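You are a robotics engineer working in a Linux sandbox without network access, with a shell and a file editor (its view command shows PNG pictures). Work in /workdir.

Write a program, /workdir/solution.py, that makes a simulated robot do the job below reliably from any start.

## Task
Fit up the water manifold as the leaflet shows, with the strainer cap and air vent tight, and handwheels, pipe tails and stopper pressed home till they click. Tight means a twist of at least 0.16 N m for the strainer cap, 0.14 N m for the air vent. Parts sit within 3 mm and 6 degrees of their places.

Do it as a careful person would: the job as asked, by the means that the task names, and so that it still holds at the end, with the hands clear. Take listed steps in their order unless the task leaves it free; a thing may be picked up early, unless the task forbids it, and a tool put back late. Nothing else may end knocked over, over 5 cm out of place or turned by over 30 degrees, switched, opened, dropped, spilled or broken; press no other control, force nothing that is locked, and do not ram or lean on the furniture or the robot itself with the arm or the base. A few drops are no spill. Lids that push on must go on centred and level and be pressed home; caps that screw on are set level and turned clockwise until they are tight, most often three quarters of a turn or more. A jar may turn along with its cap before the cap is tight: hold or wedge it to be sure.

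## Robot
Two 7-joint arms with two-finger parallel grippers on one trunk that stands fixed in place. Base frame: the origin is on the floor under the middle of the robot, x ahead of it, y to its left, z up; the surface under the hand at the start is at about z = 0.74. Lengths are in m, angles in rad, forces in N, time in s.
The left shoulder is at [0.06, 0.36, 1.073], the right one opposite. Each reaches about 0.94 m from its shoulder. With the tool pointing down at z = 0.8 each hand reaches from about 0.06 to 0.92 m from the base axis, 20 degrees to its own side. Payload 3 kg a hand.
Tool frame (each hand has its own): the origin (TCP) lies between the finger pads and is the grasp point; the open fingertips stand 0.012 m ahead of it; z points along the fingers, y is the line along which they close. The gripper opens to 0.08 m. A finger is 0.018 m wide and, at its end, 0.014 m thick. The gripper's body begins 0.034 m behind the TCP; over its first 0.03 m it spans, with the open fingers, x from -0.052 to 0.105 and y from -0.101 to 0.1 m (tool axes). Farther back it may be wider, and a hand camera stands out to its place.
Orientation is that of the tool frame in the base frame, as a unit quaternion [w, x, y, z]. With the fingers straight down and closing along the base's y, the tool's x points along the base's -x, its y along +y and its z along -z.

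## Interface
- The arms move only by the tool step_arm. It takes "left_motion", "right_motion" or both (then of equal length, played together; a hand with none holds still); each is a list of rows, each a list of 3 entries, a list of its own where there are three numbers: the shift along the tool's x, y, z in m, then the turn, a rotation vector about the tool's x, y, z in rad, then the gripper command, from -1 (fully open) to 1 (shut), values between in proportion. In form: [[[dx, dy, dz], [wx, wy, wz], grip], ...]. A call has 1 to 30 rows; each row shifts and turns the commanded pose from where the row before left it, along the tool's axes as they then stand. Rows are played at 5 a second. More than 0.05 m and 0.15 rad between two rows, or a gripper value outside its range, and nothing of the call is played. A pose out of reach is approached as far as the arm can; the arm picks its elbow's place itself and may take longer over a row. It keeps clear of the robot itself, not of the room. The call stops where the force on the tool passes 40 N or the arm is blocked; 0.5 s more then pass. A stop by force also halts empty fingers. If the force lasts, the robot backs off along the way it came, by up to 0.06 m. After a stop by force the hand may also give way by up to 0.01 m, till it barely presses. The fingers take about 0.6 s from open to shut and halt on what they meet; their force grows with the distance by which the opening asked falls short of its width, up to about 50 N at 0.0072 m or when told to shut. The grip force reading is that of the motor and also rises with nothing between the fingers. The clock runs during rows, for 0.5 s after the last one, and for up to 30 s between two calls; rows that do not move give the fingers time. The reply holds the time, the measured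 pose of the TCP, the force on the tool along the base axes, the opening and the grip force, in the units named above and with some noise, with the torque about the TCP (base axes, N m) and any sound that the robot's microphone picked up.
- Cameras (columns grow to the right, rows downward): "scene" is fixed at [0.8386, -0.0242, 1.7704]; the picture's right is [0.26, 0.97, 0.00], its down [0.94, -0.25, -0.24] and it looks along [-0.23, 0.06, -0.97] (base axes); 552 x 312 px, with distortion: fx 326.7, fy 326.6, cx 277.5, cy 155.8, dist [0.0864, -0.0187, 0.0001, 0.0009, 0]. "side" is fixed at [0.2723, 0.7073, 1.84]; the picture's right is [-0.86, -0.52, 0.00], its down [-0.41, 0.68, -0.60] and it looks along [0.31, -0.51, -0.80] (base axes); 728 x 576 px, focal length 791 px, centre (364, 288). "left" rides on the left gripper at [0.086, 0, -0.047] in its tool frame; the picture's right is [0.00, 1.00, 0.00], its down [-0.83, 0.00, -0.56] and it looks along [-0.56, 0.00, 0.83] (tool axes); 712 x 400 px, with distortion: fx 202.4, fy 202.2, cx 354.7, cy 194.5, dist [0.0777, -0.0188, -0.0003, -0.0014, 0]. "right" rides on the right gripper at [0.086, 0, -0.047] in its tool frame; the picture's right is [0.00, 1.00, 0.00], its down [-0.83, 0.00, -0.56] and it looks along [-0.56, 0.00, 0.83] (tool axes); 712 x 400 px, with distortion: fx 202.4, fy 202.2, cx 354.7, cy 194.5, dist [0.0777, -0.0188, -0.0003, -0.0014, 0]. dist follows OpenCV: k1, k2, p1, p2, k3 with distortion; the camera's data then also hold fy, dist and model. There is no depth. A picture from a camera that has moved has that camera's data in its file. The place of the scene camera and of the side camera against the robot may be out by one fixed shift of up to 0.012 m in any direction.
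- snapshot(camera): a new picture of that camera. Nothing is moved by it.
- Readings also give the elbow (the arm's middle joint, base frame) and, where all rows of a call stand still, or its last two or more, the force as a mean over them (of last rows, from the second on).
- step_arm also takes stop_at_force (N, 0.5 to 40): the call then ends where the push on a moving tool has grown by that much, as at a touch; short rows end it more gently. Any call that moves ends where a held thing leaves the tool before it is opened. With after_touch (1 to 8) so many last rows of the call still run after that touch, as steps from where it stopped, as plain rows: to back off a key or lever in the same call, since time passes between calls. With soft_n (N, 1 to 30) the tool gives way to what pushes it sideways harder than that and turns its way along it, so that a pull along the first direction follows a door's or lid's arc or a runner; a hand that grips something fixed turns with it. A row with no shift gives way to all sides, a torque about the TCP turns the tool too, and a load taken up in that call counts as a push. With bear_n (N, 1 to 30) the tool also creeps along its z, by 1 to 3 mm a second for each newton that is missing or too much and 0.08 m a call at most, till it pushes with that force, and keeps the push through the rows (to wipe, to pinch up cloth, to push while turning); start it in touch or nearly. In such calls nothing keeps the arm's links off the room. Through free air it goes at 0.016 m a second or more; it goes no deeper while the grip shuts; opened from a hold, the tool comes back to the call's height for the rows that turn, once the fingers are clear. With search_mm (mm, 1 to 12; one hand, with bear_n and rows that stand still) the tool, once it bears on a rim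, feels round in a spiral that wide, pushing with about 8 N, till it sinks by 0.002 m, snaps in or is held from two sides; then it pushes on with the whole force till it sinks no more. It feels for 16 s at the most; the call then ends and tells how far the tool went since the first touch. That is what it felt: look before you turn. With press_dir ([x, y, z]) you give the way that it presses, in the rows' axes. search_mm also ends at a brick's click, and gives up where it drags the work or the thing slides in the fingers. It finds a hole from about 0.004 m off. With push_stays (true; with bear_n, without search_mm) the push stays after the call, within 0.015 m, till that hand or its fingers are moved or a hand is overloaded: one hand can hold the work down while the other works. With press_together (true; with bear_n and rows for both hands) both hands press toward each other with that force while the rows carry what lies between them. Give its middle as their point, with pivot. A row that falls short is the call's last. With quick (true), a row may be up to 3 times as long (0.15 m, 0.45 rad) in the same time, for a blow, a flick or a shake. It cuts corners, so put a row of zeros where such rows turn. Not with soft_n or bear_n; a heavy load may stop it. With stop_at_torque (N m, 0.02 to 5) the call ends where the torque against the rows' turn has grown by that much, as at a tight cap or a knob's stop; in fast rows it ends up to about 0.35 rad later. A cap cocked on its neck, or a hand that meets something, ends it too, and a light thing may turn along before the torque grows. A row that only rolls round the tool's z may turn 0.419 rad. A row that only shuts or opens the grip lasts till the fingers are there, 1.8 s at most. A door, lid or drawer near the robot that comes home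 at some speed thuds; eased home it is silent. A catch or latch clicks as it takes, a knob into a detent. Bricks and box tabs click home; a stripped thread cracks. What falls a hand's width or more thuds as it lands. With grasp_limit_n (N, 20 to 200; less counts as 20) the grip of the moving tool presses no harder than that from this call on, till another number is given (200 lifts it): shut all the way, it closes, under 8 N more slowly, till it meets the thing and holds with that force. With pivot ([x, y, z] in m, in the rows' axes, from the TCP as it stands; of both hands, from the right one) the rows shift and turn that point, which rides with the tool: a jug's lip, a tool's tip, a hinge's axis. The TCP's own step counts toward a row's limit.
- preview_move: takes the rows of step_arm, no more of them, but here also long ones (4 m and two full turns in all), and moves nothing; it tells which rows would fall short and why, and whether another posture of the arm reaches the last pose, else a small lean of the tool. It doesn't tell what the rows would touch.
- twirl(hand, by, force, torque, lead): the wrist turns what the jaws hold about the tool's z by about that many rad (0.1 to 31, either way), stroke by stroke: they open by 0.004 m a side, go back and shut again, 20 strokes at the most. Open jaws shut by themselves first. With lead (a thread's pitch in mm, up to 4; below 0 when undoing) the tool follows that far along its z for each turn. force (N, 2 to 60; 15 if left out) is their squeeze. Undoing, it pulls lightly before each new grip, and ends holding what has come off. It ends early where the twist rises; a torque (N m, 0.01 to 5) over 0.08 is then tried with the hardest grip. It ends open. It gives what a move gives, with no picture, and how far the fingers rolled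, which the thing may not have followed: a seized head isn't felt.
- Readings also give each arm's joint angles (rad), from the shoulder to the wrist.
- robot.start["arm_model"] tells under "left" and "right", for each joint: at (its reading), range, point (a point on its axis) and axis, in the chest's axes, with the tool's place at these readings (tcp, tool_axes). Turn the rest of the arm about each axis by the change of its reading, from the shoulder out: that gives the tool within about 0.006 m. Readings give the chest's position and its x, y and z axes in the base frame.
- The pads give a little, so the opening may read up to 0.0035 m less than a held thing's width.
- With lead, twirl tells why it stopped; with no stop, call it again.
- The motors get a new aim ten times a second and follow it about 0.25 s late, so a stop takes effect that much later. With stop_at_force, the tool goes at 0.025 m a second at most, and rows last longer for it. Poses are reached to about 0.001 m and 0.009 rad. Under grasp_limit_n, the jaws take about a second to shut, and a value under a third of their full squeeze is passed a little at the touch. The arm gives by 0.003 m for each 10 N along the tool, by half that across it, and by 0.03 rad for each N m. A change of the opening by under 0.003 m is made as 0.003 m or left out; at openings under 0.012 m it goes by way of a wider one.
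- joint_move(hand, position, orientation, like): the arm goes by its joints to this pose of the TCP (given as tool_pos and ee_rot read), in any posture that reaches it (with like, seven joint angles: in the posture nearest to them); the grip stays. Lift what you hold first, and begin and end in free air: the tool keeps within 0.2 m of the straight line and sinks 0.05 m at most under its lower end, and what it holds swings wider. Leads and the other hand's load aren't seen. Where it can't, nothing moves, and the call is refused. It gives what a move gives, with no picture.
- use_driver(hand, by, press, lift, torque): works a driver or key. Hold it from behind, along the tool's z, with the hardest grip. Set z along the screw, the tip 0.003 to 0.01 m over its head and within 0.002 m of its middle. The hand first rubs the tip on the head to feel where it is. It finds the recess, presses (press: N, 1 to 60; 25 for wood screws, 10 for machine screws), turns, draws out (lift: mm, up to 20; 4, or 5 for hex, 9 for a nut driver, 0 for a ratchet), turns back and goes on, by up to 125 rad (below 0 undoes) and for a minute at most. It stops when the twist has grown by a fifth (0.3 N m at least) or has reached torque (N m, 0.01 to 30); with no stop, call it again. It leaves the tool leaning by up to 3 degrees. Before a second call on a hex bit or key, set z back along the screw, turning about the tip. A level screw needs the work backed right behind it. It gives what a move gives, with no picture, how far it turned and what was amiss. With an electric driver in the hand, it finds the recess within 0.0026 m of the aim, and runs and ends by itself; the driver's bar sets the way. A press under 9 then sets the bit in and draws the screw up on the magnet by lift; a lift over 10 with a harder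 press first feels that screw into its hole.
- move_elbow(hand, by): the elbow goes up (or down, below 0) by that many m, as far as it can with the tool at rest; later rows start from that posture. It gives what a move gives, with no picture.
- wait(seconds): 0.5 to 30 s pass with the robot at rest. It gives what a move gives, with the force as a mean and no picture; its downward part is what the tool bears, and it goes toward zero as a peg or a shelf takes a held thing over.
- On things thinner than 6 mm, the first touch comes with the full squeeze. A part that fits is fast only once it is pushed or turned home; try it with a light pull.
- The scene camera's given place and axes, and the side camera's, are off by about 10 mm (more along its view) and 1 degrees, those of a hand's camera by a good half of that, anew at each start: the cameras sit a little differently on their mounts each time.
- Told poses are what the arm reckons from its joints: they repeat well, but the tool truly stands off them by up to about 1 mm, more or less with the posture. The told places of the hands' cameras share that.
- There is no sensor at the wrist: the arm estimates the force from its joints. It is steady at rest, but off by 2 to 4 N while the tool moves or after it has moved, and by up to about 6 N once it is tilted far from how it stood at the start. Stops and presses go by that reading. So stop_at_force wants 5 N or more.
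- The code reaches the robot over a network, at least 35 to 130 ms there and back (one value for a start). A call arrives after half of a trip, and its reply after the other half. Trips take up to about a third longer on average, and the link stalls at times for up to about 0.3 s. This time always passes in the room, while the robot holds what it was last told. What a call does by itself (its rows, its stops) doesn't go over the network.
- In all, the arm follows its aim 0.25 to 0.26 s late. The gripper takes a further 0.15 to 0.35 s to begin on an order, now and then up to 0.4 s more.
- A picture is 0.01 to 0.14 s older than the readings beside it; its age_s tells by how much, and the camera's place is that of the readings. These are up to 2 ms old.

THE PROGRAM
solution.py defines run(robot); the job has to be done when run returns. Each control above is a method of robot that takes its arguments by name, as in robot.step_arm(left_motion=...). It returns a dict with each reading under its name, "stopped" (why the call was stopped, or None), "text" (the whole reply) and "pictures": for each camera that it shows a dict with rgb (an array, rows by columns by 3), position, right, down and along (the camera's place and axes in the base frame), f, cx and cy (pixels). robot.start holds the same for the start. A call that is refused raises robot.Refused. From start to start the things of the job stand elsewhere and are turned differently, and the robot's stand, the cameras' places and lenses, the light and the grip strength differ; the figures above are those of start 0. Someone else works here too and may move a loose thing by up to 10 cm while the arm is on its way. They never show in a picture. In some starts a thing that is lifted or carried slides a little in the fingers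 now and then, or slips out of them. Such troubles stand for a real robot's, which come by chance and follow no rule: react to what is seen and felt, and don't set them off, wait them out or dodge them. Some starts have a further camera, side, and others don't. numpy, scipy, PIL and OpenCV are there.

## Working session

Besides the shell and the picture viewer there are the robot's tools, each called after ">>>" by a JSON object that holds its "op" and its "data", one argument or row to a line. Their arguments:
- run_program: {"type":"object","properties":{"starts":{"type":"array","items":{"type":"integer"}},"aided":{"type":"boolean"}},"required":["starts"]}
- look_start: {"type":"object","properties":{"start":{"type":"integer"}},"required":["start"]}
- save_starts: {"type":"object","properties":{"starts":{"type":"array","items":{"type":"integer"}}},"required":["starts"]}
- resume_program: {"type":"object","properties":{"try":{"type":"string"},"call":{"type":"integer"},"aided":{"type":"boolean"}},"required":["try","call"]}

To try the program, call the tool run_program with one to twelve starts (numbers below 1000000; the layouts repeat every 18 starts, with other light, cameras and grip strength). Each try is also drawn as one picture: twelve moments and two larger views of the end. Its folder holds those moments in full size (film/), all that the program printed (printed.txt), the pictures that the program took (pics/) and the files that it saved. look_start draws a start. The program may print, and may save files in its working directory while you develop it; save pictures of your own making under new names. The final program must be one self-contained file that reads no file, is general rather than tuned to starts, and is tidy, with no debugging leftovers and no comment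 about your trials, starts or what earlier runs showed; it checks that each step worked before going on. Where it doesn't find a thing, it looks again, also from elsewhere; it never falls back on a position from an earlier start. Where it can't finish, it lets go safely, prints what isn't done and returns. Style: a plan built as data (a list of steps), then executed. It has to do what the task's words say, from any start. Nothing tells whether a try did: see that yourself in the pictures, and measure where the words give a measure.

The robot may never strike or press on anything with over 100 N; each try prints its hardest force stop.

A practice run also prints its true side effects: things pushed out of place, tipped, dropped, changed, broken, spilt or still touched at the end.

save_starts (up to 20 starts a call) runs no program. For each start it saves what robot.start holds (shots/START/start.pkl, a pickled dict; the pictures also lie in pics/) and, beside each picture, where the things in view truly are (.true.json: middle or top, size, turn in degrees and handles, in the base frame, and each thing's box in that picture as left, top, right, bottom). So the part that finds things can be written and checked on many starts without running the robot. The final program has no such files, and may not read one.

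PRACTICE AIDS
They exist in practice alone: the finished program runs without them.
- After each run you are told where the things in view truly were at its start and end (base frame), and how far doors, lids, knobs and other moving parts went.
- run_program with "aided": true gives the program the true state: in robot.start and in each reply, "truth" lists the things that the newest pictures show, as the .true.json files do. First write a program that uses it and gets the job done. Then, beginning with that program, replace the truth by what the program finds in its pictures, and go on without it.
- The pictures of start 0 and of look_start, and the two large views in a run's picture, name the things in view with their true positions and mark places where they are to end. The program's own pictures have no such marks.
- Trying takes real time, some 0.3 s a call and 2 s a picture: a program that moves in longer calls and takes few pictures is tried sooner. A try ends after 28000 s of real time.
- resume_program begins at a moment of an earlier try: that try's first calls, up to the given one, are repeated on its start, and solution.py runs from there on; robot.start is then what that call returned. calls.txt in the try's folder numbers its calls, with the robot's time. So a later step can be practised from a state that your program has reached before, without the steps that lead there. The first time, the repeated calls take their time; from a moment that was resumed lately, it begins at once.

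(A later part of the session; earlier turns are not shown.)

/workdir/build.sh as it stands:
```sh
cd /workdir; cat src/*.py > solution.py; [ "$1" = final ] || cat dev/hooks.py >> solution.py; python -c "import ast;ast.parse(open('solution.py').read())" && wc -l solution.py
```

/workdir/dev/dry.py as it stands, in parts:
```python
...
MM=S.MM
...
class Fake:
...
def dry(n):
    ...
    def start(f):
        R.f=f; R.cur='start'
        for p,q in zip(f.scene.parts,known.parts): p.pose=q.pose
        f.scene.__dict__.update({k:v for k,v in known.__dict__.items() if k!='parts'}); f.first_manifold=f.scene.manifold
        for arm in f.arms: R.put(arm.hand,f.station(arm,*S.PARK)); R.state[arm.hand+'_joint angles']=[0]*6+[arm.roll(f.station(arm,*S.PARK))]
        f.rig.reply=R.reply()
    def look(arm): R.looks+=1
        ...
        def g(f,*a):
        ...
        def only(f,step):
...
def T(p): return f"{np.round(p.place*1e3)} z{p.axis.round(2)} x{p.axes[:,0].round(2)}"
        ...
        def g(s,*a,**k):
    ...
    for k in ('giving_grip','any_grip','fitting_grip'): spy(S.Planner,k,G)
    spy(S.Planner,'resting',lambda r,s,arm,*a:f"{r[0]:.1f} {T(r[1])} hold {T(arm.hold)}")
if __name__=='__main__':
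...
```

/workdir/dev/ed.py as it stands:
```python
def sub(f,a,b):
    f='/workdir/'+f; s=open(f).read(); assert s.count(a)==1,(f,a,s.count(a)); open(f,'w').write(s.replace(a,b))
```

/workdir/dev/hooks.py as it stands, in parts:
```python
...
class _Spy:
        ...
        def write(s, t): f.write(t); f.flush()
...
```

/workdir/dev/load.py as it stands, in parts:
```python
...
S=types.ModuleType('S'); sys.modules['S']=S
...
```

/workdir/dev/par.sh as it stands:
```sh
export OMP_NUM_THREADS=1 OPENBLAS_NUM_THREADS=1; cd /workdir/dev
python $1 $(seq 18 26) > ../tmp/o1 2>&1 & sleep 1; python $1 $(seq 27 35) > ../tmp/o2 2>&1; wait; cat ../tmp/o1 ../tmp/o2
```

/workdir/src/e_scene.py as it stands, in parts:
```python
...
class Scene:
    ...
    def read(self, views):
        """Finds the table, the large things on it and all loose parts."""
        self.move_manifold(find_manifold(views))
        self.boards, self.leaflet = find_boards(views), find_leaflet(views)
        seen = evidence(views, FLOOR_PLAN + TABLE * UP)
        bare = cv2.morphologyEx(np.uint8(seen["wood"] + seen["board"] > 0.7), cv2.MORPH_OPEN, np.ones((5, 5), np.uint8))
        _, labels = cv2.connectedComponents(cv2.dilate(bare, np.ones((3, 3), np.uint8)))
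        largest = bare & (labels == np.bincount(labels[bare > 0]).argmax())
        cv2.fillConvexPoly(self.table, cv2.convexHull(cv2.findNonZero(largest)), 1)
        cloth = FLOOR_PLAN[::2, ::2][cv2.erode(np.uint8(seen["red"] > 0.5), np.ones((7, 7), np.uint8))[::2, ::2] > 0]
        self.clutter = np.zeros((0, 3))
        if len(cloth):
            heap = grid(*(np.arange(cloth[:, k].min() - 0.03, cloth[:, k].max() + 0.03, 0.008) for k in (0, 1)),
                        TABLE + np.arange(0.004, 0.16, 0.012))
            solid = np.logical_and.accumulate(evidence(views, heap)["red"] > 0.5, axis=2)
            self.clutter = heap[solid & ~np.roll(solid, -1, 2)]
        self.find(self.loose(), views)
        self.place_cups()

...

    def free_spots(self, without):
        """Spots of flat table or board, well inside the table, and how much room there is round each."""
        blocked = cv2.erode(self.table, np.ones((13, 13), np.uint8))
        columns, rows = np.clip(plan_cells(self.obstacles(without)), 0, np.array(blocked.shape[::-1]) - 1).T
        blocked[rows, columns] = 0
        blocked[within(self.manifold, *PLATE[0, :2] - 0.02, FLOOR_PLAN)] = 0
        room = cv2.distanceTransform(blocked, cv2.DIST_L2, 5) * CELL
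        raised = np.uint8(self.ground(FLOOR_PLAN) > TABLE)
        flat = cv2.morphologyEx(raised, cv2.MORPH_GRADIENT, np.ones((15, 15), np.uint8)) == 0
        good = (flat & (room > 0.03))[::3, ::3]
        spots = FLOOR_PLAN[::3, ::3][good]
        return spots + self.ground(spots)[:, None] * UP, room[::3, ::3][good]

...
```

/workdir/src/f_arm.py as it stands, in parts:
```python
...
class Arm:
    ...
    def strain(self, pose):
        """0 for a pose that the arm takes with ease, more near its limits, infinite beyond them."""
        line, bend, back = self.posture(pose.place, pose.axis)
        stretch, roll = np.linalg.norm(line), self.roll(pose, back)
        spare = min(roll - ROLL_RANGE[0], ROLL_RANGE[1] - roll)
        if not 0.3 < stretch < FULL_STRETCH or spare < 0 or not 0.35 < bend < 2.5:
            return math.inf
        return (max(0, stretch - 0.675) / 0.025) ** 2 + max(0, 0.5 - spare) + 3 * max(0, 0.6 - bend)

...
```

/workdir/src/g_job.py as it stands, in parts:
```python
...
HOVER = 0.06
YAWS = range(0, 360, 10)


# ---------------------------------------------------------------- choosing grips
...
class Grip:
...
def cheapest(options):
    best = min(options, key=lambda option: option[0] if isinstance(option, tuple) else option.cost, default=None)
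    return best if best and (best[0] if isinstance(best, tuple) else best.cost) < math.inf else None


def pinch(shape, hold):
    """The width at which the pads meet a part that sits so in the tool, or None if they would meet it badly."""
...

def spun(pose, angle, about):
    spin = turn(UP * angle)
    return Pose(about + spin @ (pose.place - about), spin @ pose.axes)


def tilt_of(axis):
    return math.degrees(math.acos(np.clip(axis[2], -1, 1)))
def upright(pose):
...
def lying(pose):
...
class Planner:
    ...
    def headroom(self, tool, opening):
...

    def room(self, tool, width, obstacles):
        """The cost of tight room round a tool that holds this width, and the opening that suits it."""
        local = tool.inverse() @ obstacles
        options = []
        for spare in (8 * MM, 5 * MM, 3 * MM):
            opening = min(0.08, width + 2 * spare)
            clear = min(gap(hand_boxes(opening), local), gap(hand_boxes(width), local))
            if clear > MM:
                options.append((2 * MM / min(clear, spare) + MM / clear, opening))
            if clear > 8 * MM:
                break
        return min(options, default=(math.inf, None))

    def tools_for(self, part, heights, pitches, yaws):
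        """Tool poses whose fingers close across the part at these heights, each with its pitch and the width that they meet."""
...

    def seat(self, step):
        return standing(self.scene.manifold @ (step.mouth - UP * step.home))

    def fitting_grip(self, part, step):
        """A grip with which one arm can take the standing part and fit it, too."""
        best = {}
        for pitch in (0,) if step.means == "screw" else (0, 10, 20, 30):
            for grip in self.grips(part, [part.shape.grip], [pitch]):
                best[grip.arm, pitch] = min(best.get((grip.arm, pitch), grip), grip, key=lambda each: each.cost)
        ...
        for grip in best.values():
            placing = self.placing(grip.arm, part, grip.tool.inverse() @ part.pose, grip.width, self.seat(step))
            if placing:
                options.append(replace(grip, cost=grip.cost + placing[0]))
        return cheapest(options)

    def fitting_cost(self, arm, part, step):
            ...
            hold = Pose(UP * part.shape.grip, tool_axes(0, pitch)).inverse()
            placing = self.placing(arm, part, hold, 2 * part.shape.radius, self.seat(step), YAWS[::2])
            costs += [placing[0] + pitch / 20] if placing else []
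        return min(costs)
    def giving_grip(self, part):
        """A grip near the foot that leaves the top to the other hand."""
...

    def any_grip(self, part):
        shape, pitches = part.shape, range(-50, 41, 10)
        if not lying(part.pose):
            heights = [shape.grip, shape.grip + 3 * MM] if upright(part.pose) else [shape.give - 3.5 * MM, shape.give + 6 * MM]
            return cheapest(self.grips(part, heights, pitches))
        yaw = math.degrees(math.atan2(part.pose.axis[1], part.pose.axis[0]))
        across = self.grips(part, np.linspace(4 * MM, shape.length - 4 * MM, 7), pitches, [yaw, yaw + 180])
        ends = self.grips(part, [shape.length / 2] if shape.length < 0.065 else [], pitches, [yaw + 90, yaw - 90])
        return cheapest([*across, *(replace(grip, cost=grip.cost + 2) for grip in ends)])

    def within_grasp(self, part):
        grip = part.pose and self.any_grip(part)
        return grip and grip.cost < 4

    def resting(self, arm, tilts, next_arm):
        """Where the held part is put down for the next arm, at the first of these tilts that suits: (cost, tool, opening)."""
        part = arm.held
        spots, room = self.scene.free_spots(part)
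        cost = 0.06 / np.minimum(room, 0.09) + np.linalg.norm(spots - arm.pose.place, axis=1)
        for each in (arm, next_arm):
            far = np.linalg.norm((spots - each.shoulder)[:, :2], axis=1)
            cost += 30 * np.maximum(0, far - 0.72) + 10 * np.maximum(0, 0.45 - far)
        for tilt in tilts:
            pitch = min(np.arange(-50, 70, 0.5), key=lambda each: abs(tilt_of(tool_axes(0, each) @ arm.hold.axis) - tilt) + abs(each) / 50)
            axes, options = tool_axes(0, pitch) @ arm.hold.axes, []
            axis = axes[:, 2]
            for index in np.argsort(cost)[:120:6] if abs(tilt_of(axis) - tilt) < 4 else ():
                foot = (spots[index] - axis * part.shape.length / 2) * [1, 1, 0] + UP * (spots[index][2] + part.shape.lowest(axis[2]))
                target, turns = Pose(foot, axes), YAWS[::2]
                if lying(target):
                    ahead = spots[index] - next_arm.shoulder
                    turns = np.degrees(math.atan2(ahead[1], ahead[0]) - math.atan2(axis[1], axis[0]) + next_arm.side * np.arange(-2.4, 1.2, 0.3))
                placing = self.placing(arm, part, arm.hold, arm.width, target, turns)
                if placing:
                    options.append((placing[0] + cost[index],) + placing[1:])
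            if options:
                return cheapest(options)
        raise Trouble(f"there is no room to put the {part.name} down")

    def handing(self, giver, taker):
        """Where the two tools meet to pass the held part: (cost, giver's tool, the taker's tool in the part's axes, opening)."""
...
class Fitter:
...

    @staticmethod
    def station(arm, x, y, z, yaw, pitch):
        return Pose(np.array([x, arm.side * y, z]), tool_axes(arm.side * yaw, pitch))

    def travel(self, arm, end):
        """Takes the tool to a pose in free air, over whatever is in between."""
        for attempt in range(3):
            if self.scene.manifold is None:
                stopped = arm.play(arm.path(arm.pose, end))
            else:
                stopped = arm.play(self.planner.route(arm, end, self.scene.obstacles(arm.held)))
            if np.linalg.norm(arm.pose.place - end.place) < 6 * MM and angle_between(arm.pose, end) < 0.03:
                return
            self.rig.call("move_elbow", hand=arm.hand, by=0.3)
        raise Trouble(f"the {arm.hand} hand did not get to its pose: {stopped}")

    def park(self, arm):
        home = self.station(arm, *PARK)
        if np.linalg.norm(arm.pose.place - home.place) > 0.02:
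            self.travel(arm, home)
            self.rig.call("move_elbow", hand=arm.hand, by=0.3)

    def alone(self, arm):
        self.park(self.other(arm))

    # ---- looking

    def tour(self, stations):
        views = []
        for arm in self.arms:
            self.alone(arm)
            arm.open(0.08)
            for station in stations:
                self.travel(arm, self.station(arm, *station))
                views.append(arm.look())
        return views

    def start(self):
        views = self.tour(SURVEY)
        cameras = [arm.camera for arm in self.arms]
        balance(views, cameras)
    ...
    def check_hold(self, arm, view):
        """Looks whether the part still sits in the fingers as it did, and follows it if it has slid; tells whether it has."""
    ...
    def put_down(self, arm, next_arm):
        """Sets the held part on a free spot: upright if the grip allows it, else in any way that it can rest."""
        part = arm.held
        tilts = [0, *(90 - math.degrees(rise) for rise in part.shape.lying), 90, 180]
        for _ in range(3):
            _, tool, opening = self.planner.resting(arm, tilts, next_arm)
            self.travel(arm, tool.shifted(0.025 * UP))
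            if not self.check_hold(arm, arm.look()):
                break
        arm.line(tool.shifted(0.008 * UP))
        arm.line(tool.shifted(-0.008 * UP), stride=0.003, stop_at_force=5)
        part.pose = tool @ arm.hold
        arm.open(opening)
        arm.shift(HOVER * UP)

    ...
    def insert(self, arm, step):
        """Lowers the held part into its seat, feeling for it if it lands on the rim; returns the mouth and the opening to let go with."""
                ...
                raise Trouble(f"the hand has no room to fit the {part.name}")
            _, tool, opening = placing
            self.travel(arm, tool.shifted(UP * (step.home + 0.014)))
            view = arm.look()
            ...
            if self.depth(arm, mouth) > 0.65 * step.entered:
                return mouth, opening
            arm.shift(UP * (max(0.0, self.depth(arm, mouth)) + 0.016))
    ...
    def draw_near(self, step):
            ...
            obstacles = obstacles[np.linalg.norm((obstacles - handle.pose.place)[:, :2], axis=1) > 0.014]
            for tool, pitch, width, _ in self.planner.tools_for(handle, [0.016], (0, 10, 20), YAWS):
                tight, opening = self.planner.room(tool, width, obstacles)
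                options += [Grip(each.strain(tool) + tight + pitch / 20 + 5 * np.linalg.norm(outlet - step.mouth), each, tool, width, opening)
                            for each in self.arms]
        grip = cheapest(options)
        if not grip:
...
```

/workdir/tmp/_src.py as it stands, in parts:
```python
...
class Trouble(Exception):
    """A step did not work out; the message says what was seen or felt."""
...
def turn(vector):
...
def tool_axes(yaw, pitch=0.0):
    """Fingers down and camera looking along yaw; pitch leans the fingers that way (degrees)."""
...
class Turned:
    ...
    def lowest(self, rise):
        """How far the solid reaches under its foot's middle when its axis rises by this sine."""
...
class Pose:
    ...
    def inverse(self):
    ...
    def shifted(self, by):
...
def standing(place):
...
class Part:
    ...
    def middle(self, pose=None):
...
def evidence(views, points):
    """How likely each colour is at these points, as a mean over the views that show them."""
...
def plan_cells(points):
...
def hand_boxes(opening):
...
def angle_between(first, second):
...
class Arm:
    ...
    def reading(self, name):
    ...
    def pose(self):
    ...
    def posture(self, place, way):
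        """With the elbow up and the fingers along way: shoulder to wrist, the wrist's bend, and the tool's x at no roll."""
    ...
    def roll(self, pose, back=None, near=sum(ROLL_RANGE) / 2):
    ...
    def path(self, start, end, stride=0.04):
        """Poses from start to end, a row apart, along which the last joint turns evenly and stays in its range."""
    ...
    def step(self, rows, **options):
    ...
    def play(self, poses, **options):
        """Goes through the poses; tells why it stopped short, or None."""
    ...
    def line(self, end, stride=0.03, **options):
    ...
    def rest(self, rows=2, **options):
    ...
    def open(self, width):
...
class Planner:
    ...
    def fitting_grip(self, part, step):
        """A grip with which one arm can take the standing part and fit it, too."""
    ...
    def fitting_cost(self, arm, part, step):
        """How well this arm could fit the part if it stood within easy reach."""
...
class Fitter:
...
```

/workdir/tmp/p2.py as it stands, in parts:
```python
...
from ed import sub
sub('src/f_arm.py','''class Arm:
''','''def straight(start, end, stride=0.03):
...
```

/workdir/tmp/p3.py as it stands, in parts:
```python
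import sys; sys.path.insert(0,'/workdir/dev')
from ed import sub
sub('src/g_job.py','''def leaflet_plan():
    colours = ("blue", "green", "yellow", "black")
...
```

```bash
cd /workdir && cat > tmp/p4.py <<'EOF'
import sys,re; sys.path.insert(0,'/workdir/dev')
from ed import sub
s=open('/workdir/src/g_job.py').read()
a=s.index('    def any_grip(self, part):'); b=s.index('    def handing(self, giver, taker):')
s=s[:a]+'''    def any_grip(self, part):
        """Any grip that will move the part: steep and deep if that is easy, else leaning further, or with the fingertips only."""
        shape, options = part.shape, []
        yaw = math.degrees(math.atan2(part.pose.axis[1], part.pose.axis[0]))
        for pitches, shallow in ((0, 10, 20), 0), ((-50, -40, -30, -20, -10, 30, 40), 0), (range(-50, 41, 10), 7 * MM):
            if lying(part.pose):
                options += self.grips(part, np.linspace(4 * MM, shape.length - 4 * MM, 7), pitches, [yaw, yaw + 180], shallow)
                ends = self.grips(part, [shape.length / 2] if shape.length < 0.065 else [], pitches, [yaw + 90, yaw - 90], shallow)
                options += [replace(grip, cost=grip.cost + 2) for grip in ends]
            else:
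                heights = [shape.grip, shape.grip + 3 * MM] if upright(part.pose) else [shape.give - 3.5 * MM, shape.give + 6 * MM]
                options += self.grips(part, heights, pitches, YAWS, shallow)
            if any(grip.cost < EASY for grip in options):
                break
        return cheapest(options)

    def within_grasp(self, part):
        grip = part.pose and self.any_grip(part)
        return grip and grip.cost < EASY

    def resting(self, arm, next_arm):
        """Where the held part is put down for the next arm: upright if the grip allows it, else in any way that it can rest."""
        part, obstacles = arm.held, self.scene.obstacles()
        spots, room = self.scene.free_spots()
        costs = 0.06 / np.minimum(room, 0.09) + np.linalg.norm(spots - arm.pose.place, axis=1)
        for each in (arm, next_arm):
            far = np.linalg.norm((spots - each.shoulder)[:, :2], axis=1)
            costs += 30 * np.maximum(0, far - 0.72) + 10 * np.maximum(0, 0.45 - far)
        for tilt in (0, *(90 - math.degrees(rise) for rise in part.shape.lying), 90, 180):
            pitch = min(np.arange(-50, 70, 0.5), key=lambda each: abs(tilt_of(tool_axes(0, each) @ arm.hold.axis) - tilt) + abs(each) / 10)
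            if abs(tilt_of(tool_axes(0, pitch) @ arm.hold.axis) - tilt) > 4:
                continue
            options = []
            for index, yaw in itertools.product(np.argsort(costs)[:120:8], YAWS[::2]):
                axes = tool_axes(yaw, pitch) @ arm.hold.axes
                spot, axis = spots[index], axes[:, 2]
                target = Pose((spot - axis * part.shape.length / 2) * [1, 1, 0] + UP * (spot[2] + part.shape.lowest(axis[2])), axes)
                tool = target @ arm.hold.inverse()
                drop = max(0.0, MM - self.headroom(tool, arm.width + 0.016))
                if drop < (6 * MM if lying(target) else MM) and arm.strain(tool) < math.inf:
                    grip = self.grip(arm, tool.shifted(drop * UP), arm.width, obstacles)
                    options.append((grip.cost + costs[index], grip, replace(part, pose=target)))
            grips = []
            for cost, grip, placed in sorted(options, key=lambda option: option[0]):
                if cost < min((each.cost - 1 for each in grips), default=math.inf):
                    then = grip if tilt == 0 else self.giving_grip(placed)
                    grips += [replace(grip, cost=cost + then.cost)] if then else []
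            if grips:
                return cheapest(grips)
        raise Trouble(f"there is no room to put the {part.name} down")

'''+s[b:]
a=s.index('    def room(self, tool, width, obstacles):'); b=s.index('    def seat(self, step):')
s=s[:a]+'''    @staticmethod
    def grip(arm, tool, width, obstacles):
        """The arm's grip of this width at this pose, with the opening that suits the room there; it costs more the harder it is."""
        strain = arm.strain(tool) + arm.strain(tool.shifted(HOVER * UP)) / 4
        strain += 0.1 * angle_between(arm.pose, tool) + 0.3 * np.linalg.norm(arm.pose.place - tool.place)
        best = Grip(math.inf, arm, tool, width, width)
        local = tool.inverse() @ obstacles if strain < math.inf else None
        for spare in (8 * MM, 5 * MM, 3 * MM) if strain < math.inf else ():
            opening = min(0.08, width + 2 * spare)
            clear = min(gap(hand_boxes(opening), local), gap(hand_boxes(width), local))
            if clear > MM:
                best = cheapest([best, Grip(strain + 2 * MM / min(clear, spare) + MM / clear, arm, tool, width, opening)])
            if clear > 8 * MM:
                break
        return best

    def grips(self, part, heights, pitches, yaws=YAWS, shallow=0.0, obstacles=None):
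        """Grips whose fingers close across the part at these heights."""
        obstacles = self.scene.obstacles(part) if obstacles is None else obstacles
        obstacles = obstacles[np.linalg.norm(obstacles - part.middle(), axis=1) < 0.3]
        for height, pitch in itertools.product(heights, pitches):
            point, width = part.pose @ (UP * height), None
            for yaw in yaws:
                axes = tool_axes(yaw, pitch)
                if not lying(part.pose):
                    axes = turn(np.cross(UP, part.pose.axis * np.sign(part.pose.axis[2]))) @ axes
                back = max(shallow, (1.5 * MM - self.headroom(Pose(point, axes), 2 * part.shape.radius + 0.01)) / -axes[2, 2])
                tool = Pose(point - back * axes[:, 2], axes)
                if width is None or back > shallow:
                    width = pinch(part.shape, tool.inverse() @ part.pose)
                for arm in self.arms if width and back < 9 * MM else ():
                    grip = self.grip(arm, tool, width, obstacles)
                    if grip.cost < math.inf:
                        yield replace(grip, cost=grip.cost + abs(pitch) / 20 + back / (6 * MM))

    def placing(self, arm, part, hold, width, target):
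        """The best grip for putting the part, held so, at the upright target."""
        obstacles = self.scene.obstacles(part)
        obstacles = obstacles[np.linalg.norm(obstacles - target.place, axis=1) < 0.3]
        tools = [target @ Pose(np.zeros(3), turn(UP * angle)) @ hold.inverse() for angle in np.radians(YAWS)]
        return cheapest(self.grip(arm, tool, width, obstacles) for tool in tools if self.headroom(tool, width + 0.01) > 0.5 * MM)

'''+s[b:]
open('/workdir/src/g_job.py','w').write(s)
f='src/g_job.py'
sub(f,'''    best = min(options, key=lambda option: option[0] if isinstance(option, tuple) else option.cost, default=None)
    return best if best and (best[0] if isinstance(best, tuple) else best.cost) < math.inf else None
''','''    return min((option for option in options if option.cost < math.inf), key=lambda option: option.cost, default=None)
''')
sub(f,'''def spun(pose, angle, about):
    spin = turn(UP * angle)
    return Pose(about + spin @ (pose.place - about), spin @ pose.axes)


''','')
sub(f,'YAWS = range(0, 360, 10)\n','YAWS = range(0, 360, 10)\nEASY = 4\n')
sub(f,'grip.cost + placing[0]','grip.cost + placing.cost')
sub(f,'''self.seat(step), YAWS[::2])
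            costs += [placing[0] + pitch / 20]''','''self.seat(step))
            costs += [placing.cost + pitch / 20]''')
sub(f,'''        """Sets the held part on a free spot: upright if the grip allows it, else in any way that it can rest."""
        part = arm.held
        tilts = [0, *(90 - math.degrees(rise) for rise in part.shape.lying), 90, 180]
        for _ in range(3):
            _, tool, opening = self.planner.resting(arm, tilts, next_arm)
            self.travel(arm, tool.shifted(0.025 * UP))
            if not self.check_hold(arm, arm.look()):
                break
        arm.line(tool.shifted(0.008 * UP))
        arm.line(tool.shifted(-0.008 * UP), stride=0.003, stop_at_force=5)
        part.pose = tool @ arm.hold
        arm.open(opening)
''','''        """Sets the held part on a free spot."""
        part = arm.held
        for _ in range(3):
            grip = self.planner.resting(arm, next_arm)
            self.travel(arm, grip.tool.shifted(0.025 * UP))
            if not self.check_hold(arm, arm.look()):
                break
        arm.line(grip.tool.shifted(0.008 * UP))
        arm.line(grip.tool.shifted(-0.008 * UP), stride=0.003, stop_at_force=5)
        part.pose = grip.tool @ arm.hold
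        arm.open(grip.opening)
''')
sub(f,'''            _, tool, opening = placing
            self.travel(arm, tool.shifted(UP * (step.home + 0.014)))''','''            self.travel(arm, placing.tool.shifted(UP * (step.home + 0.014)))''')
sub(f,'return mouth, opening','return mouth, placing.opening')
sub(f,'''            for tool, pitch, width, _ in self.planner.tools_for(handle, [0.016], (0, 10, 20), YAWS):
                tight, opening = self.planner.room(tool, width, obstacles)
                options += [Grip(each.strain(tool) + tight + pitch / 20 + 5 * np.linalg.norm(outlet - step.mouth), each, tool, width, opening)
                            for each in self.arms]
''','''            options += [replace(grip, cost=grip.cost + 5 * np.linalg.norm(outlet - step.mouth))
                        for grip in self.planner.grips(handle, [0.016], (0, 10, 20), obstacles=obstacles)]
''')
sub('src/e_scene.py','def free_spots(self, without):','def free_spots(self):')
sub('src/e_scene.py','plan_cells(self.obstacles(without))','plan_cells(self.obstacles())')
sub('src/e_scene.py','''            solid = np.logical_and.accumulate(evidence(views, heap)["red"] > 0.5, axis=2)
            self.clutter = heap[solid & ~np.roll(solid, -1, 2)]''','''            self.clutter = heap[np.logical_and.accumulate(evidence(views, heap)["red"] > 0.5, axis=2)]''')
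sub('dev/dry.py','f"{r[0]:.1f} {T(r[1])} hold','f"{r.cost:.1f} {T(r.tool)} hold')
sub('dev/dry.py','''        f.scene.__dict__.update({k:v for k,v in known.__dict__.items() if k!='parts'});''','''        known.clutter=np.vstack([known.clutter]+[known.clutter[known.clutter[:,2]>0.745+d]-d*S.UP for d in np.arange(0.012,0.15,0.012)])
        f.scene.__dict__.update({k:v for k,v in known.__dict__.items() if k!='parts'});''')
EOF
python tmp/p4.py; cd dev;  V=1 ONLY="strainer cap,blue handwheel" python dry.py 35 | cut -c1-230 | head -30
```

```text
any_grip part [819. 413. 748.] z[0. 0. 1.] x[0.62 0.78 0.  ] -> left 0.4 [819. 413. 808.] z[ 0.  0. -1.] x[-1.  0.  0.]
any_grip part [819. 344. 747.] z[0. 0. 1.] x[0.62 0.78 0.  ] -> left 0.5 [819. 344. 770.] z[ 0.  0. -1.] x[-0.64  0.77  0.  ]
fitting_grip part [819. 344. 747.] z[0. 0. 1.] x[0.62 0.78 0.  ] -> None
any_grip part [819. 344. 747.] z[0. 0. 1.] x[0.62 0.78 0.  ] -> left 0.5 [819. 344. 770.] z[ 0.  0. -1.] x[-0.64  0.77  0.  ]
fitting_grip part [819. 344. 747.] z[0. 0. 1.] x[0.62 0.78 0.  ] -> None
any_grip part [819. 344. 747.] z[0. 0. 1.] x[0.62 0.78 0.  ] -> left 0.3 [819. 344. 770.] z[ 0.  0. -1.] x[-0.64  0.77  0.  ]
resting 2.2 [ 528. -156.  763.] z[ 0.  0. -1.] x[-0.5   0.87  0.  ] hold [ 0.  0. 23.] z[ 0.  0. -1.] x[0.2  0.98 0.  ]
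fitting_grip part [ 528. -156.  740.] z[0. 0. 1.] x[0.75 0.66 0.  ] -> None
any_grip part [ 528. -156.  740.] z[0. 0. 1.] x[0.75 0.66 0.  ] -> left 0.3 [ 528. -156.  763.] z[ 0.  0. -1.] x[-0.5   0.87  0.  ]
fitting_grip part [ 528. -156.  740.] z[0. 0. 1.] x[0.75 0.66 0.  ] -> None
any_grip part [ 528. -156.  740.] z[0. 0. 1.] x[0.75 0.66 0.  ] -> left 0.3 [ 528. -156.  763.] z[ 0.  0. -1.] x[-0.5   0.87  0.  ]
resting 1.3 [ 528. -156.  763.] z[ 0.  0. -1.] x[-0.5   0.87  0.  ] hold [ 0.  0. 23.] z[ 0.  0. -1.] x[0.2  0.98 0.  ]
fitting_grip part [ 528. -156.  740.] z[0. 0. 1.] x[0.75 0.66 0.  ] -> None
any_grip part [ 528. -156.  740.] z[0. 0. 1.] x[0.75 0.66 0.  ] -> left 0.3 [ 528. -156.  763.] z[ 0.  0. -1.] x[-0.5   0.87  0.  ]
fitting_grip part [ 528. -156.  740.] z[0. 0. 1.] x[0.75 0.66 0.  ] -> None
any_grip part [ 528. -156.  740.] z[0. 0. 1.] x[0.75 0.66 0.  ] -> left 0.3 [ 528. -156.  763.] z[ 0.  0. -1.] x[-0.5   0.87  0.  ]
resting 1.3 [ 528. -156.  763.] z[ 0.  0. -1.] x[-0.5   0.87  0.  ] hold [ 0.  0. 23.] z[ 0.  0. -1.] x[0.2  0.98 0.  ]
fitting_grip part [ 528. -156.  740.] z[0. 0. 1.] x[0.75 0.66 0.  ] -> None
any_grip part [ 528. -156.  740.] z[0. 0. 1.] x[0.75 0.66 0.  ] -> left 0.3 [ 528. -156.  763.] z[ 0.  0. -1.] x[-0.5   0.87  0.  ]
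fitting_grip part [ 528. -156.  740.] z[0. 0. 1.] x[0.75 0.66 0.  ] -> None
any_grip part [ 528. -156.  740.] z[0. 0. 1.] x[0.75 0.66 0.  ] -> left 0.3 [ 528. -156.  763.] z[ 0.  0. -1.] x[-0.5   0.87  0.  ]
resting 1.3 [ 528. -156.  763.] z[ 0.  0. -1.] x[-0.5   0.87  0.  ] hold [ 0.  0. 23.] z[ 0.  0. -1.] x[0.2  0.98 0.  ]
fitting_grip part [ 528. -156.  740.] z[0. 0. 1.] x[0.75 0.66 0.  ] -> None
any_grip part [ 528. -156.  740.] z[0. 0. 1.] x[0.75 0.66 0.  ] -> left 0.3 [ 528. -156.  763.] z[ 0.  0. -1.] x[-0.5   0.87  0.  ]
fitting_grip part [ 528. -156.  740.] z[0. 0. 1.] x[0.75 0.66 0.  ] -> None
any_grip part [ 528. -156.  740.] z[0. 0. 1.] x[0.75 0.66 0.  ] -> left 0.3 [ 528. -156.  763.] z[ 0.  0. -1.] x[-0.5   0.87  0.  ]
resting 1.3 [ 528. -156.  763.] z[ 0.  0. -1.] x[-0.5   0.87  0.  ] hold [ 0.  0. 23.] z[ 0.  0. -1.] x[0.2  0.98 0.  ]
fitting_grip part [ 528. -156.  740.] z[0. 0. 1.] x[0.75 0.66 0.  ] -> None
any_grip part [ 528. -156.  740.] z[0. 0. 1.] x[0.75 0.66 0.  ] -> left 0.3 [ 528. -156.  763.] z[ 0.  0. -1.] x[-0.5   0.87  0.  ]
fitting_grip part [ 528. -156.  740.] z[0. 0. 1.] x[0.75 0.66 0.  ] -> None
```

```bash
cd /workdir/dev && cat > x.py <<'EOF'
import os; os.environ['ONLY']='strainer cap'
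from dry import *
def fetch(f,step):
    part=f.parts[step.part]; seat=f.planner.seat(step); print(T(seat),T(f.first_manifold),T(f.scene.manifold))
    for arm in f.arms:
        for yaw in range(0,360,45):
            tool=S.Pose(seat.place+S.UP*0.02,S.tool_axes(yaw)); ob=f.scene.obstacles(part)
            print(arm.hand,yaw,arm.strain(tool),np.linalg.norm(arm.posture(tool.place,tool.axis)[0]).round(3),S.gap(S.hand_boxes(0.044),tool.inverse()@ob).round(4))
    sys.exit()
S.Fitter.fetch=fetch
dry(35)
EOF
python x.py | cut -c1-200
```

```text
[770. -50. 796.] z[0. 0. 1.] x[1. 0. 0.] [692.  17. 740.] z[0. 0. 1.] x[-0.99  0.13  0.  ] [656.   1. 740.] z[0. 0. 1.] x[-0.99  0.13  0.  ]
left 0 inf 0.734 0.008
left 45 inf 0.734 0.008
left 90 inf 0.734 0.0075
left 135 inf 0.734 0.008
left 180 inf 0.734 0.008
left 225 inf 0.734 0.008
left 270 inf 0.734 0.0075
left 315 inf 0.734 0.008
right 0 0.30578104254539146 0.689 0.008
right 45 0.30578104254539146 0.689 0.008
right 90 0.30578104254539146 0.689 0.0075
right 135 0.30578104254539146 0.689 0.008
right 180 0.30578104254539146 0.689 0.008
right 225 inf 0.689 0.008
right 270 inf 0.689 0.0075
right 315 0.30578104254539146 0.689 0.008
```

```bash
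cd /workdir/dev && cat > x.py <<'EOF'
import os; os.environ['ONLY']='strainer cap'
from dry import *
def fetch(f,step):
    part=f.parts[step.part]; seat=f.planner.seat(step); P=f.planner
    print([P.fitting_cost(a,part,step) for a in f.arms])
    part.pose=S.standing([0.528,-0.156,0.74])
    for a in f.arms: print(a.hand,[round(g.cost,2) for g in P.grips(part,[0.02],[0]) if g.arm is a][:5])
    a=f.arms[1]; tool=S.Pose(part.pose.place+S.UP*0.02,S.tool_axes(0)); print(a.posture(tool.place,tool.axis),a.strain(tool),a.strain(tool.shifted(0.06*S.UP)))
    print(P.fitting_grip(part,step))
    sys.exit()
S.Fitter.fetch=fetch
dry(35)
EOF
python x.py | cut -c1-200
```

```text
[inf, np.float64(1.144050024460238)]
left [np.float64(0.39), np.float64(0.41), np.float64(0.42), np.float64(0.49), np.float64(0.72)]
right []
(array([ 0.387,  0.169, -0.106]), 0.30856748158819486, array([-0.917, -0.399,  0.   ])) inf 0.5036115749699033
None
```

```bash
cd /workdir && cat > tmp/p5.py <<'EOF'
import sys,re; sys.path.insert(0,'/workdir/dev')
from ed import sub
f='src/g_job.py'
sub(f,'30 * np.maximum(0, far - 0.72) + 10 * np.maximum(0, 0.45 - far)','20 * np.maximum(0, far - 0.73) + 20 * np.maximum(0, 0.56 - far)')
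sub(f,'''                    then = grip if tilt == 0 else self.giving_grip(placed)
                    grips += [replace(grip, cost=cost + then.cost)] if then else []
''','''                    then = self.giving_grip(placed) if tilt else cheapest(
                        each for each in self.grips(placed, [part.shape.grip], [0], YAWS[::3]) if each.arm is next_arm)
                    grips += [replace(grip, cost=cost + then.cost)] if then else []
''')
sub('src/f_arm.py','0.35 < bend < 2.5','0.25 < bend < 2.5')
EOF
python tmp/p5.py; cd dev; (time bash par.sh dry.py) > ../tmp/dry.txt 2>&1 &
sleep 575; cat /workdir/tmp/o1 /workdir/tmp/o2 | grep -v "fitted up" | uniq | cut -c1-330
```

```text
0 |s:L30(4)|sc:LpR|av:L2hpL|bh:L20|gh:L10|yh:L|bh:L|bpt:R10|gpt:R19|s:R9hpL10|ypt:R20 rows 1277 looks 32 70s moved 0 
1 |s:L|sc:L|av:LhpR|bh:LhpR|gh:L|yh:L10|bh:R10|bpt:R|gpt:R|s:RpR8hpR|ypt:R1 rows 1334 looks 36 99s moved 0 
2 |s:L|sc:L|av:L1hpR|bh:R|gh:L|yh:L|bh:L|bpt:R|gpt:R|s:RhpL|ypt:R1 rows 1013 looks 30 95s moved 0 
3 |s:L|sc:L|av:LhpR|bh:L|gh:L|yh:L20|bh:L10|bpt:R|gpt:R|ypt:R|s:RpRhpR rows 1196 looks 33 92s moved 0 
4 |s:R|sc:R|av:L1hpL|bh:R|gh:L10|yh:L|bh:L|bpt:R6|gpt:R1|ypt:R|s:R(4)pR8hpL rows 1251 looks 33 100s moved 0 
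5 |s:R10|sc:R|av:L4hpL|bh:R20|gh:R|yh:R10|bh:L|bpt:R4|gpt:R1|s:R1hpL|ypt:R rows 1183 looks 30 88s moved 0 
9 |s:L|sc:L|av:LpLhpR|bh:L|gh:L|yh:L|bh:L10|bpt:R|gpt:R1|ypt:R|s:R(4)pR1hpR rows 1190 looks 36 99s moved 0 
10 |s:L|sc:L|av:LpLhpR|bh:R|gh:L|yh:L10|bh:L20|bpt:R|gpt:R|s:RpR8hpL|ypt:R rows 1214 looks 36 99s moved 0 
11 |s:L|sc:L|av:L40(6)pL1hpR|bh:R10|gh:L10|yh:L20|bh:L20|bpt:R1|gpt:R|s:R1hpR|ypt:R rows 1141 looks 33 82s moved 0 
12 |s:LpR|sc:LpR|av:LhpR|bh:L20pLhpR|gh:L10|yh:L10|bh:L|bpt:R|gpt:R|s:R9hpL|ypt:R rows 1592 looks 39 99s moved 0 {(('strainer cap', 'draw_near'), 'reach'): 1.0, (('air vent', 'draw_near'), 'reach'): 1.0}
13 |s:L|sc:L|av:L1hpR|bh:R10|gh:L|yh:L|bh:L|bpt:R|gpt:R1|s:RpR8hpL|ypt:R1 rows 1109 looks 33 108s moved 0 
```

```bash
sleep 240; cat /workdir/tmp/o1 /workdir/tmp/o2 | grep -v "fitted up" | uniq | cut -c1-330 | grep -v "^[0-59] \|^1[0-3] "
```

```text
6 |s:L|sc:L|av:L8hpR|bh:LhpR|gh:L|yh:L10|bh:L10|bpt:R|gpt:R1|s:R19(4)hpL|ypt:R1 rows 1242 looks 33 98s moved 0 
7 |s:L|sc:L|av:L8hpR|bh:R|gh:L|yh:L10|bh:L20|bpt:R|gpt:R|ypt:R1|s:RpR8hpR rows 1246 looks 35 106s moved 27 {(('air vent', 'draw_near'), 'hand'): -2.1}
8 |s:L|sc:L|av:LpLhpR|bh:L|gh:L10|yh:L20|bh:R|bpt:R5|gpt:R|s:R20pR8hpR|ypt:R rows 1289 looks 36 95s moved 0 
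14 |s:L|sc:L|av:LpLhpR|bh:L20|gh:L|bh:L10|yh:L50(6)pLhpR|bpt:R2|gpt:R|s:R12hpR|ypt:R1 rows 1353 looks 38 102s moved 0 
15 |s:L10|sc:LpR|av:L1hpR|bh:L|gh:L|yh:L|bh:L|bpt:R1|gpt:R1|s:R9hpL|ypt:R1 rows 1268 looks 32 96s moved 0 
16 |s:L10|sc:LpR|av:L1hpL|bh:R|gh:L|yh:L20pLhpR|bh:L|bpt:R1|gpt:R11|s:RhpL|ypt:R20 rows 1544 looks 37 106s moved 0 
Fitting the blue handwheel: the fingers cannot get at the blue handwheel.
Not done: blue handwheel.
17 |s:L20|sc:LpR|av:LpLhpL|gh:L|yh:L20|bh:L|bh:SURVEY|bpt:R|gpt:R|s:RpR8hpL|ypt:R rows 1350 looks 38 118s moved 40 {(('strainer cap', 'draw_near'), 'hand'): -6.8}
```

```bash
cd /workdir/dev && cat > x.py <<'EOF'
import os; os.environ['ONLY']='blue handwheel'
from dry import *
def fetch(f,step):
    part=f.parts[step.part]; P=f.planner; arm=f.arms[0]; print(T(part.pose))
    for h in (0.02,0.023,0.026):
      for pitch in (-40,-45,-50):
        for yaw in (170,180):
            ax=S.tool_axes(yaw,pitch); tool=S.Pose(part.pose@(S.UP*h)-0.007*ax[:,2],ax); line,bend,back=arm.posture(tool.place,tool.axis)
            print(h,pitch,yaw,np.linalg.norm(line).round(4),round(bend,2),round(arm.roll(tool),2),arm.strain(tool),arm.strain(tool.shifted(0.06*S.UP)),S.pinch(part.shape,tool.inverse()@part.pose),round(P.headroom(tool,0.04),4))
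    sys.exit()
S.Fitter.fetch=fetch
dry(35)
EOF
python x.py | cut -c1-200; grep -rn "0.712\|FULL_STRETCH" /workdir/dev/*.py | head
```

```text
[942. 291. 739.] z[0. 0. 1.] x[0.62 0.78 0.  ]
0.02 -40 170 0.7115 0.24 -3.45 inf inf 0.032 0.0088
0.02 -40 180 0.7112 0.24 -2.89 inf inf 0.032 0.0088
0.02 -45 170 0.7146 0.17 -3.85 inf inf 0.032 0.008
0.02 -45 180 0.7133 0.15 -2.52 inf inf 0.032 0.008
0.02 -50 170 0.748 0.27 1.33 inf inf 0.032 0.0016
0.02 -50 180 0.7499 0.27 -1.32 inf inf 0.032 0.0016
0.023 -40 170 0.7106 0.24 -3.45 inf inf 0.032 0.0118
0.023 -40 180 0.7104 0.23 -2.88 inf inf 0.032 0.0118
0.023 -45 170 0.7141 0.17 -3.87 inf inf 0.032 0.011
0.023 -45 180 0.7128 0.15 -2.5 inf inf 0.032 0.011
0.023 -50 170 0.749 0.28 1.29 inf inf 0.032 0.0046
0.023 -50 180 0.7513 0.28 -1.27 inf inf 0.032 0.0046
0.026 -40 170 0.7098 0.24 -3.45 inf inf None 0.0148
0.026 -40 180 0.7096 0.23 -2.88 inf inf None 0.0148
0.026 -45 170 0.7137 0.17 -3.89 inf inf None 0.014
0.026 -45 180 0.7124 0.15 -2.48 inf inf None 0.014
0.026 -50 170 0.7498 0.29 1.25 inf inf None 0.0076
0.026 -50 180 0.7523 0.29 -1.22 inf inf None 0.0076
```

```bash
cd /workdir && bash build.sh final && cat >> solution.py <<'EOF'


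def run(robot):
    f = Fitter(robot); arm = f.arms[1]
    for pitch in (-35, -40, -30):
        axes = tool_axes(184, pitch)
        arm.play(arm.path(arm.pose, Pose(np.array([0.88, -0.29, 0.93]), axes)))
        arm.line(Pose(np.array([0.915, -0.29, 0.775]), axes))
        for x in np.arange(0.925, 0.9551, 0.005):
            goal = Pose(np.array([x, -0.29, 0.77]), axes)
            s = arm.line(goal); arm.rest(2)
            p = arm.pose
            print(pitch, round(x, 3), ((p.place - goal.place) * 1e3).round(1), round(angle_between(p, goal), 3), np.linalg.norm(arm.posture(goal.place, goal.axis)[0]).round(4),
                  np.linalg.norm(arm.posture(p.place, p.axis)[0]).round(4), round(arm.roll(p), 2), arm.reading("joint angles"), arm.reading("contact_force"), s)
        arm.line(Pose(np.array([0.88, -0.29, 0.93]), axes))
EOF
```

```text
1702 solution.py
```

>>> {"op": "run_program", "data": {
  "starts": [17],
  "aided": true
}}

```text
start 17: the program ran to its end; ended at 62 s after 51 calls; force stops 0; side effects: none; picture: runs/017_start17/film.png
truly, at the start (base frame, m): water manifold middle [0.693, 0.017, 0.776], turned 172.0 degrees; strainer middle [0.82, 0.415, 0.776], turned -90.0 degrees; strainer cap middle [0.82, 0.345, 0.763], turned -90.0 degrees; air vent middle [0.559, 0.277, 0.754], turned -129.0 degrees; handwheel middle [0.943, 0.292, 0.753], turned 149.0 degrees; pipe tail middle [0.714, -0.384, 0.798], turned -90.0 degrees; handwheel middle [0.824, 0.285, 0.761], turned -58.0 degrees; pipe tail middle [0.634, -0.254, 0.798], turned -90.0 degrees; handwheel middle [0.879, 0.506, 0.753], turned -165.0 degrees; pipe tail middle [0.714, -0.254, 0.798], turned -90.0 degrees; handwheel middle [0.692, 0.316, 0.761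], turned 102.0 degrees; blanking stopper middle [0.773, -0.294, 0.759], turned 57.0 degrees; pipe board middle [0.714, -0.314, 0.752], turned -90.0 degrees; valve parts board middle [0.755, 0.35, 0.744], turned -90.0 degrees; leaflet middle [0.988, -0.001, 0.873], turned -89.0 degrees
truly, at the end (base frame, m): water manifold middle [0.693, 0.017, 0.776], turned 172.0 degrees; strainer middle [0.82, 0.415, 0.776], turned -90.0 degrees; strainer cap middle [0.82, 0.345, 0.763], turned -90.0 degrees; air vent middle [0.559, 0.277, 0.754], turned -129.0 degrees; handwheel middle [0.943, 0.292, 0.753], turned 149.0 degrees; pipe tail middle [0.744, -0.358, 0.798], turned -98.0 degrees; handwheel middle [0.824, 0.285, 0.761], turned -58.0 degrees; pipe tail middle [0.684, -0.21, 0.798], turned -89.0 degrees; handwheel middle [0.879, 0.506, 0.753], turned -165.0 degrees; pipe tail middle [0.775, -0.229, 0.798], turned -111.0 degrees; handwheel middle [0.692, 0.316, 0.761], turned 102.0 degrees; blanking stopper middle [0.818, -0.276, 0.758], turned 94.0 degrees; pipe board middle [0.757, -0.289, 0.752], turned -100.0 degrees; leaflet middle [0.989, -0.001, 0.873], turned -89.0 degrees; orange work t-shirt middle [0.712, -0.569, 0.784], its own corners (two of the hem, then the upper outer ends) [[0.72, -0.662, 0.743], [0.694, -0.558, 0.742], [0.841, -0.649, 0.752], [0.653, -0.637, 0.741]], the middle of its top edge [0.744, -0.458, 0.745], 12% lying open; valve parts board middle [0.755, 0.35, 0.744], turned -90.0 degrees
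-1.5 27.6] 0.019 0.6968 0.6904 -3.11 [-0.024, 1.276, 0.133, 1.016, -0.386, 0.148, -2.878] [-0.8, 0.0, 0.4] stopped in row 2 (right hand): the arm was blocked (forearm on something outside); the commanded pose is now the measured one
-40 0.93 [ 5.9 -1.5 27.2] 0.032 0.7016 0.6986 -3.08 [-0.021, 1.325, 0.141, 0.929, -0.382, 0.175, -2.885] [-2.6, 0.9, -0.2] stopped in row 2 (right hand): the arm was blocked (forearm on something outside); the commanded pose is now the measured one
-40 0.935 [ 5.3 -1.3 22.8] 0.028 0.7063 0.704 -3.11 [-0.024, 1.368, 0.162, 0.859, -0.386, 0.206, -2.904] [-2.4, 0.9, 0.0] stopped in row 2 (right hand): the arm was blocked (forearm on something outside); the commanded pose is now the measured one
-40 0.94 [ 5.4  0.6 22.8] 0.024 0.7111 0.7092 -3.12 [-0.023, 1.414, 0.185, 0.775, -0.382, 0.25, -2.939] [-3.6, -1.4, -0.8] stopped in row 2 (right hand): the arm was blocked (forearm on something outside); the commanded pose is now the measured one
-40 0.945 [ 6.   0.6 24.4] 0.031 0.7159 0.7139 -3.14 [-0.019, 1.463, 0.206, 0.684, -0.374, 0.288, -2.971] [-2.9, -0.5, -1.4] stopped in row 2 (right hand): the arm was blocked (forearm on something outside); the commanded pose is now the measured one
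-40 0.95 [ 4.1 -1.  24.7] 0.03 0.7207 0.7167 -3.12 [-0.009, 1.501, 0.202, 0.609, -0.347, 0.321, -2.99] [-1.7, -0.2, -0.7] stopped in row 2 (right hand): the arm was blocked (forearm on something outside); the commanded pose is now the measured one
-40 0.955 [ 0.2 -0.8 24.2] 0.029 0.7255 0.718 -3.13 [0.01, 1.58, 0.209, 0.464, -0.307, 0.386, -3.035] [-0.7, -0.8, -0.9] None
-30 0.925 [-0.1 -0.4  0.1] 0.011 0.7081 0.7086 -3.11 [-0.037, 1.382, 0.229, 0.798, -0.37, 0.471, -2.967] [-0.1, -0.4, -0.4] None
-30 0.93 [ 0.  -0.1  0.2] 0.003 0.7129 0.7128 -3.12 [-0.028, 1.424, 0.236, 0.721, -0.365, 0.497, -2.991] [-2.9, 0.8, -2.1] None
-30 0.935 [ 0.1  0.6 -0.1] 0.003 0.7178 0.7179 -3.12 [-0.009, 1.504, 0.246, 0.571, -0.346, 0.564, -3.025] [-2.2, 0.4, -0.2] None
-30 0.94 [-3.7  0.2  0. ] 0.01 0.7226 0.7184 -3.12 [0.017, 1.595, 0.244, 0.401, -0.309, 0.63, -3.058] [-2.0, 1.1, 0.7] None
-30 0.945 [-8.5  0.2  0.3] 0.008 0.7275 0.7187 -3.14 [0.014, 1.592, 0.251, 0.407, -0.311, 0.628, -3.07] [-2.5, -0.6, 0.7] None
-30 0.95 [-13.5   0.2   0.3] 0.008 0.7323 0.7187 -3.14 [0.014, 1.592, 0.251, 0.407, -0.311, 0.628, -3.07] [-2.3, -0.6, 0.8] None
-30 0.955 [-18.5   0.2   0.2] 0.008 0.7372 0.7187 -3.14 [0.014, 1.592, 0.251, 0.407, -0.311, 0.628, -3.07] [-2.4, -0.5, 0.6] None
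```

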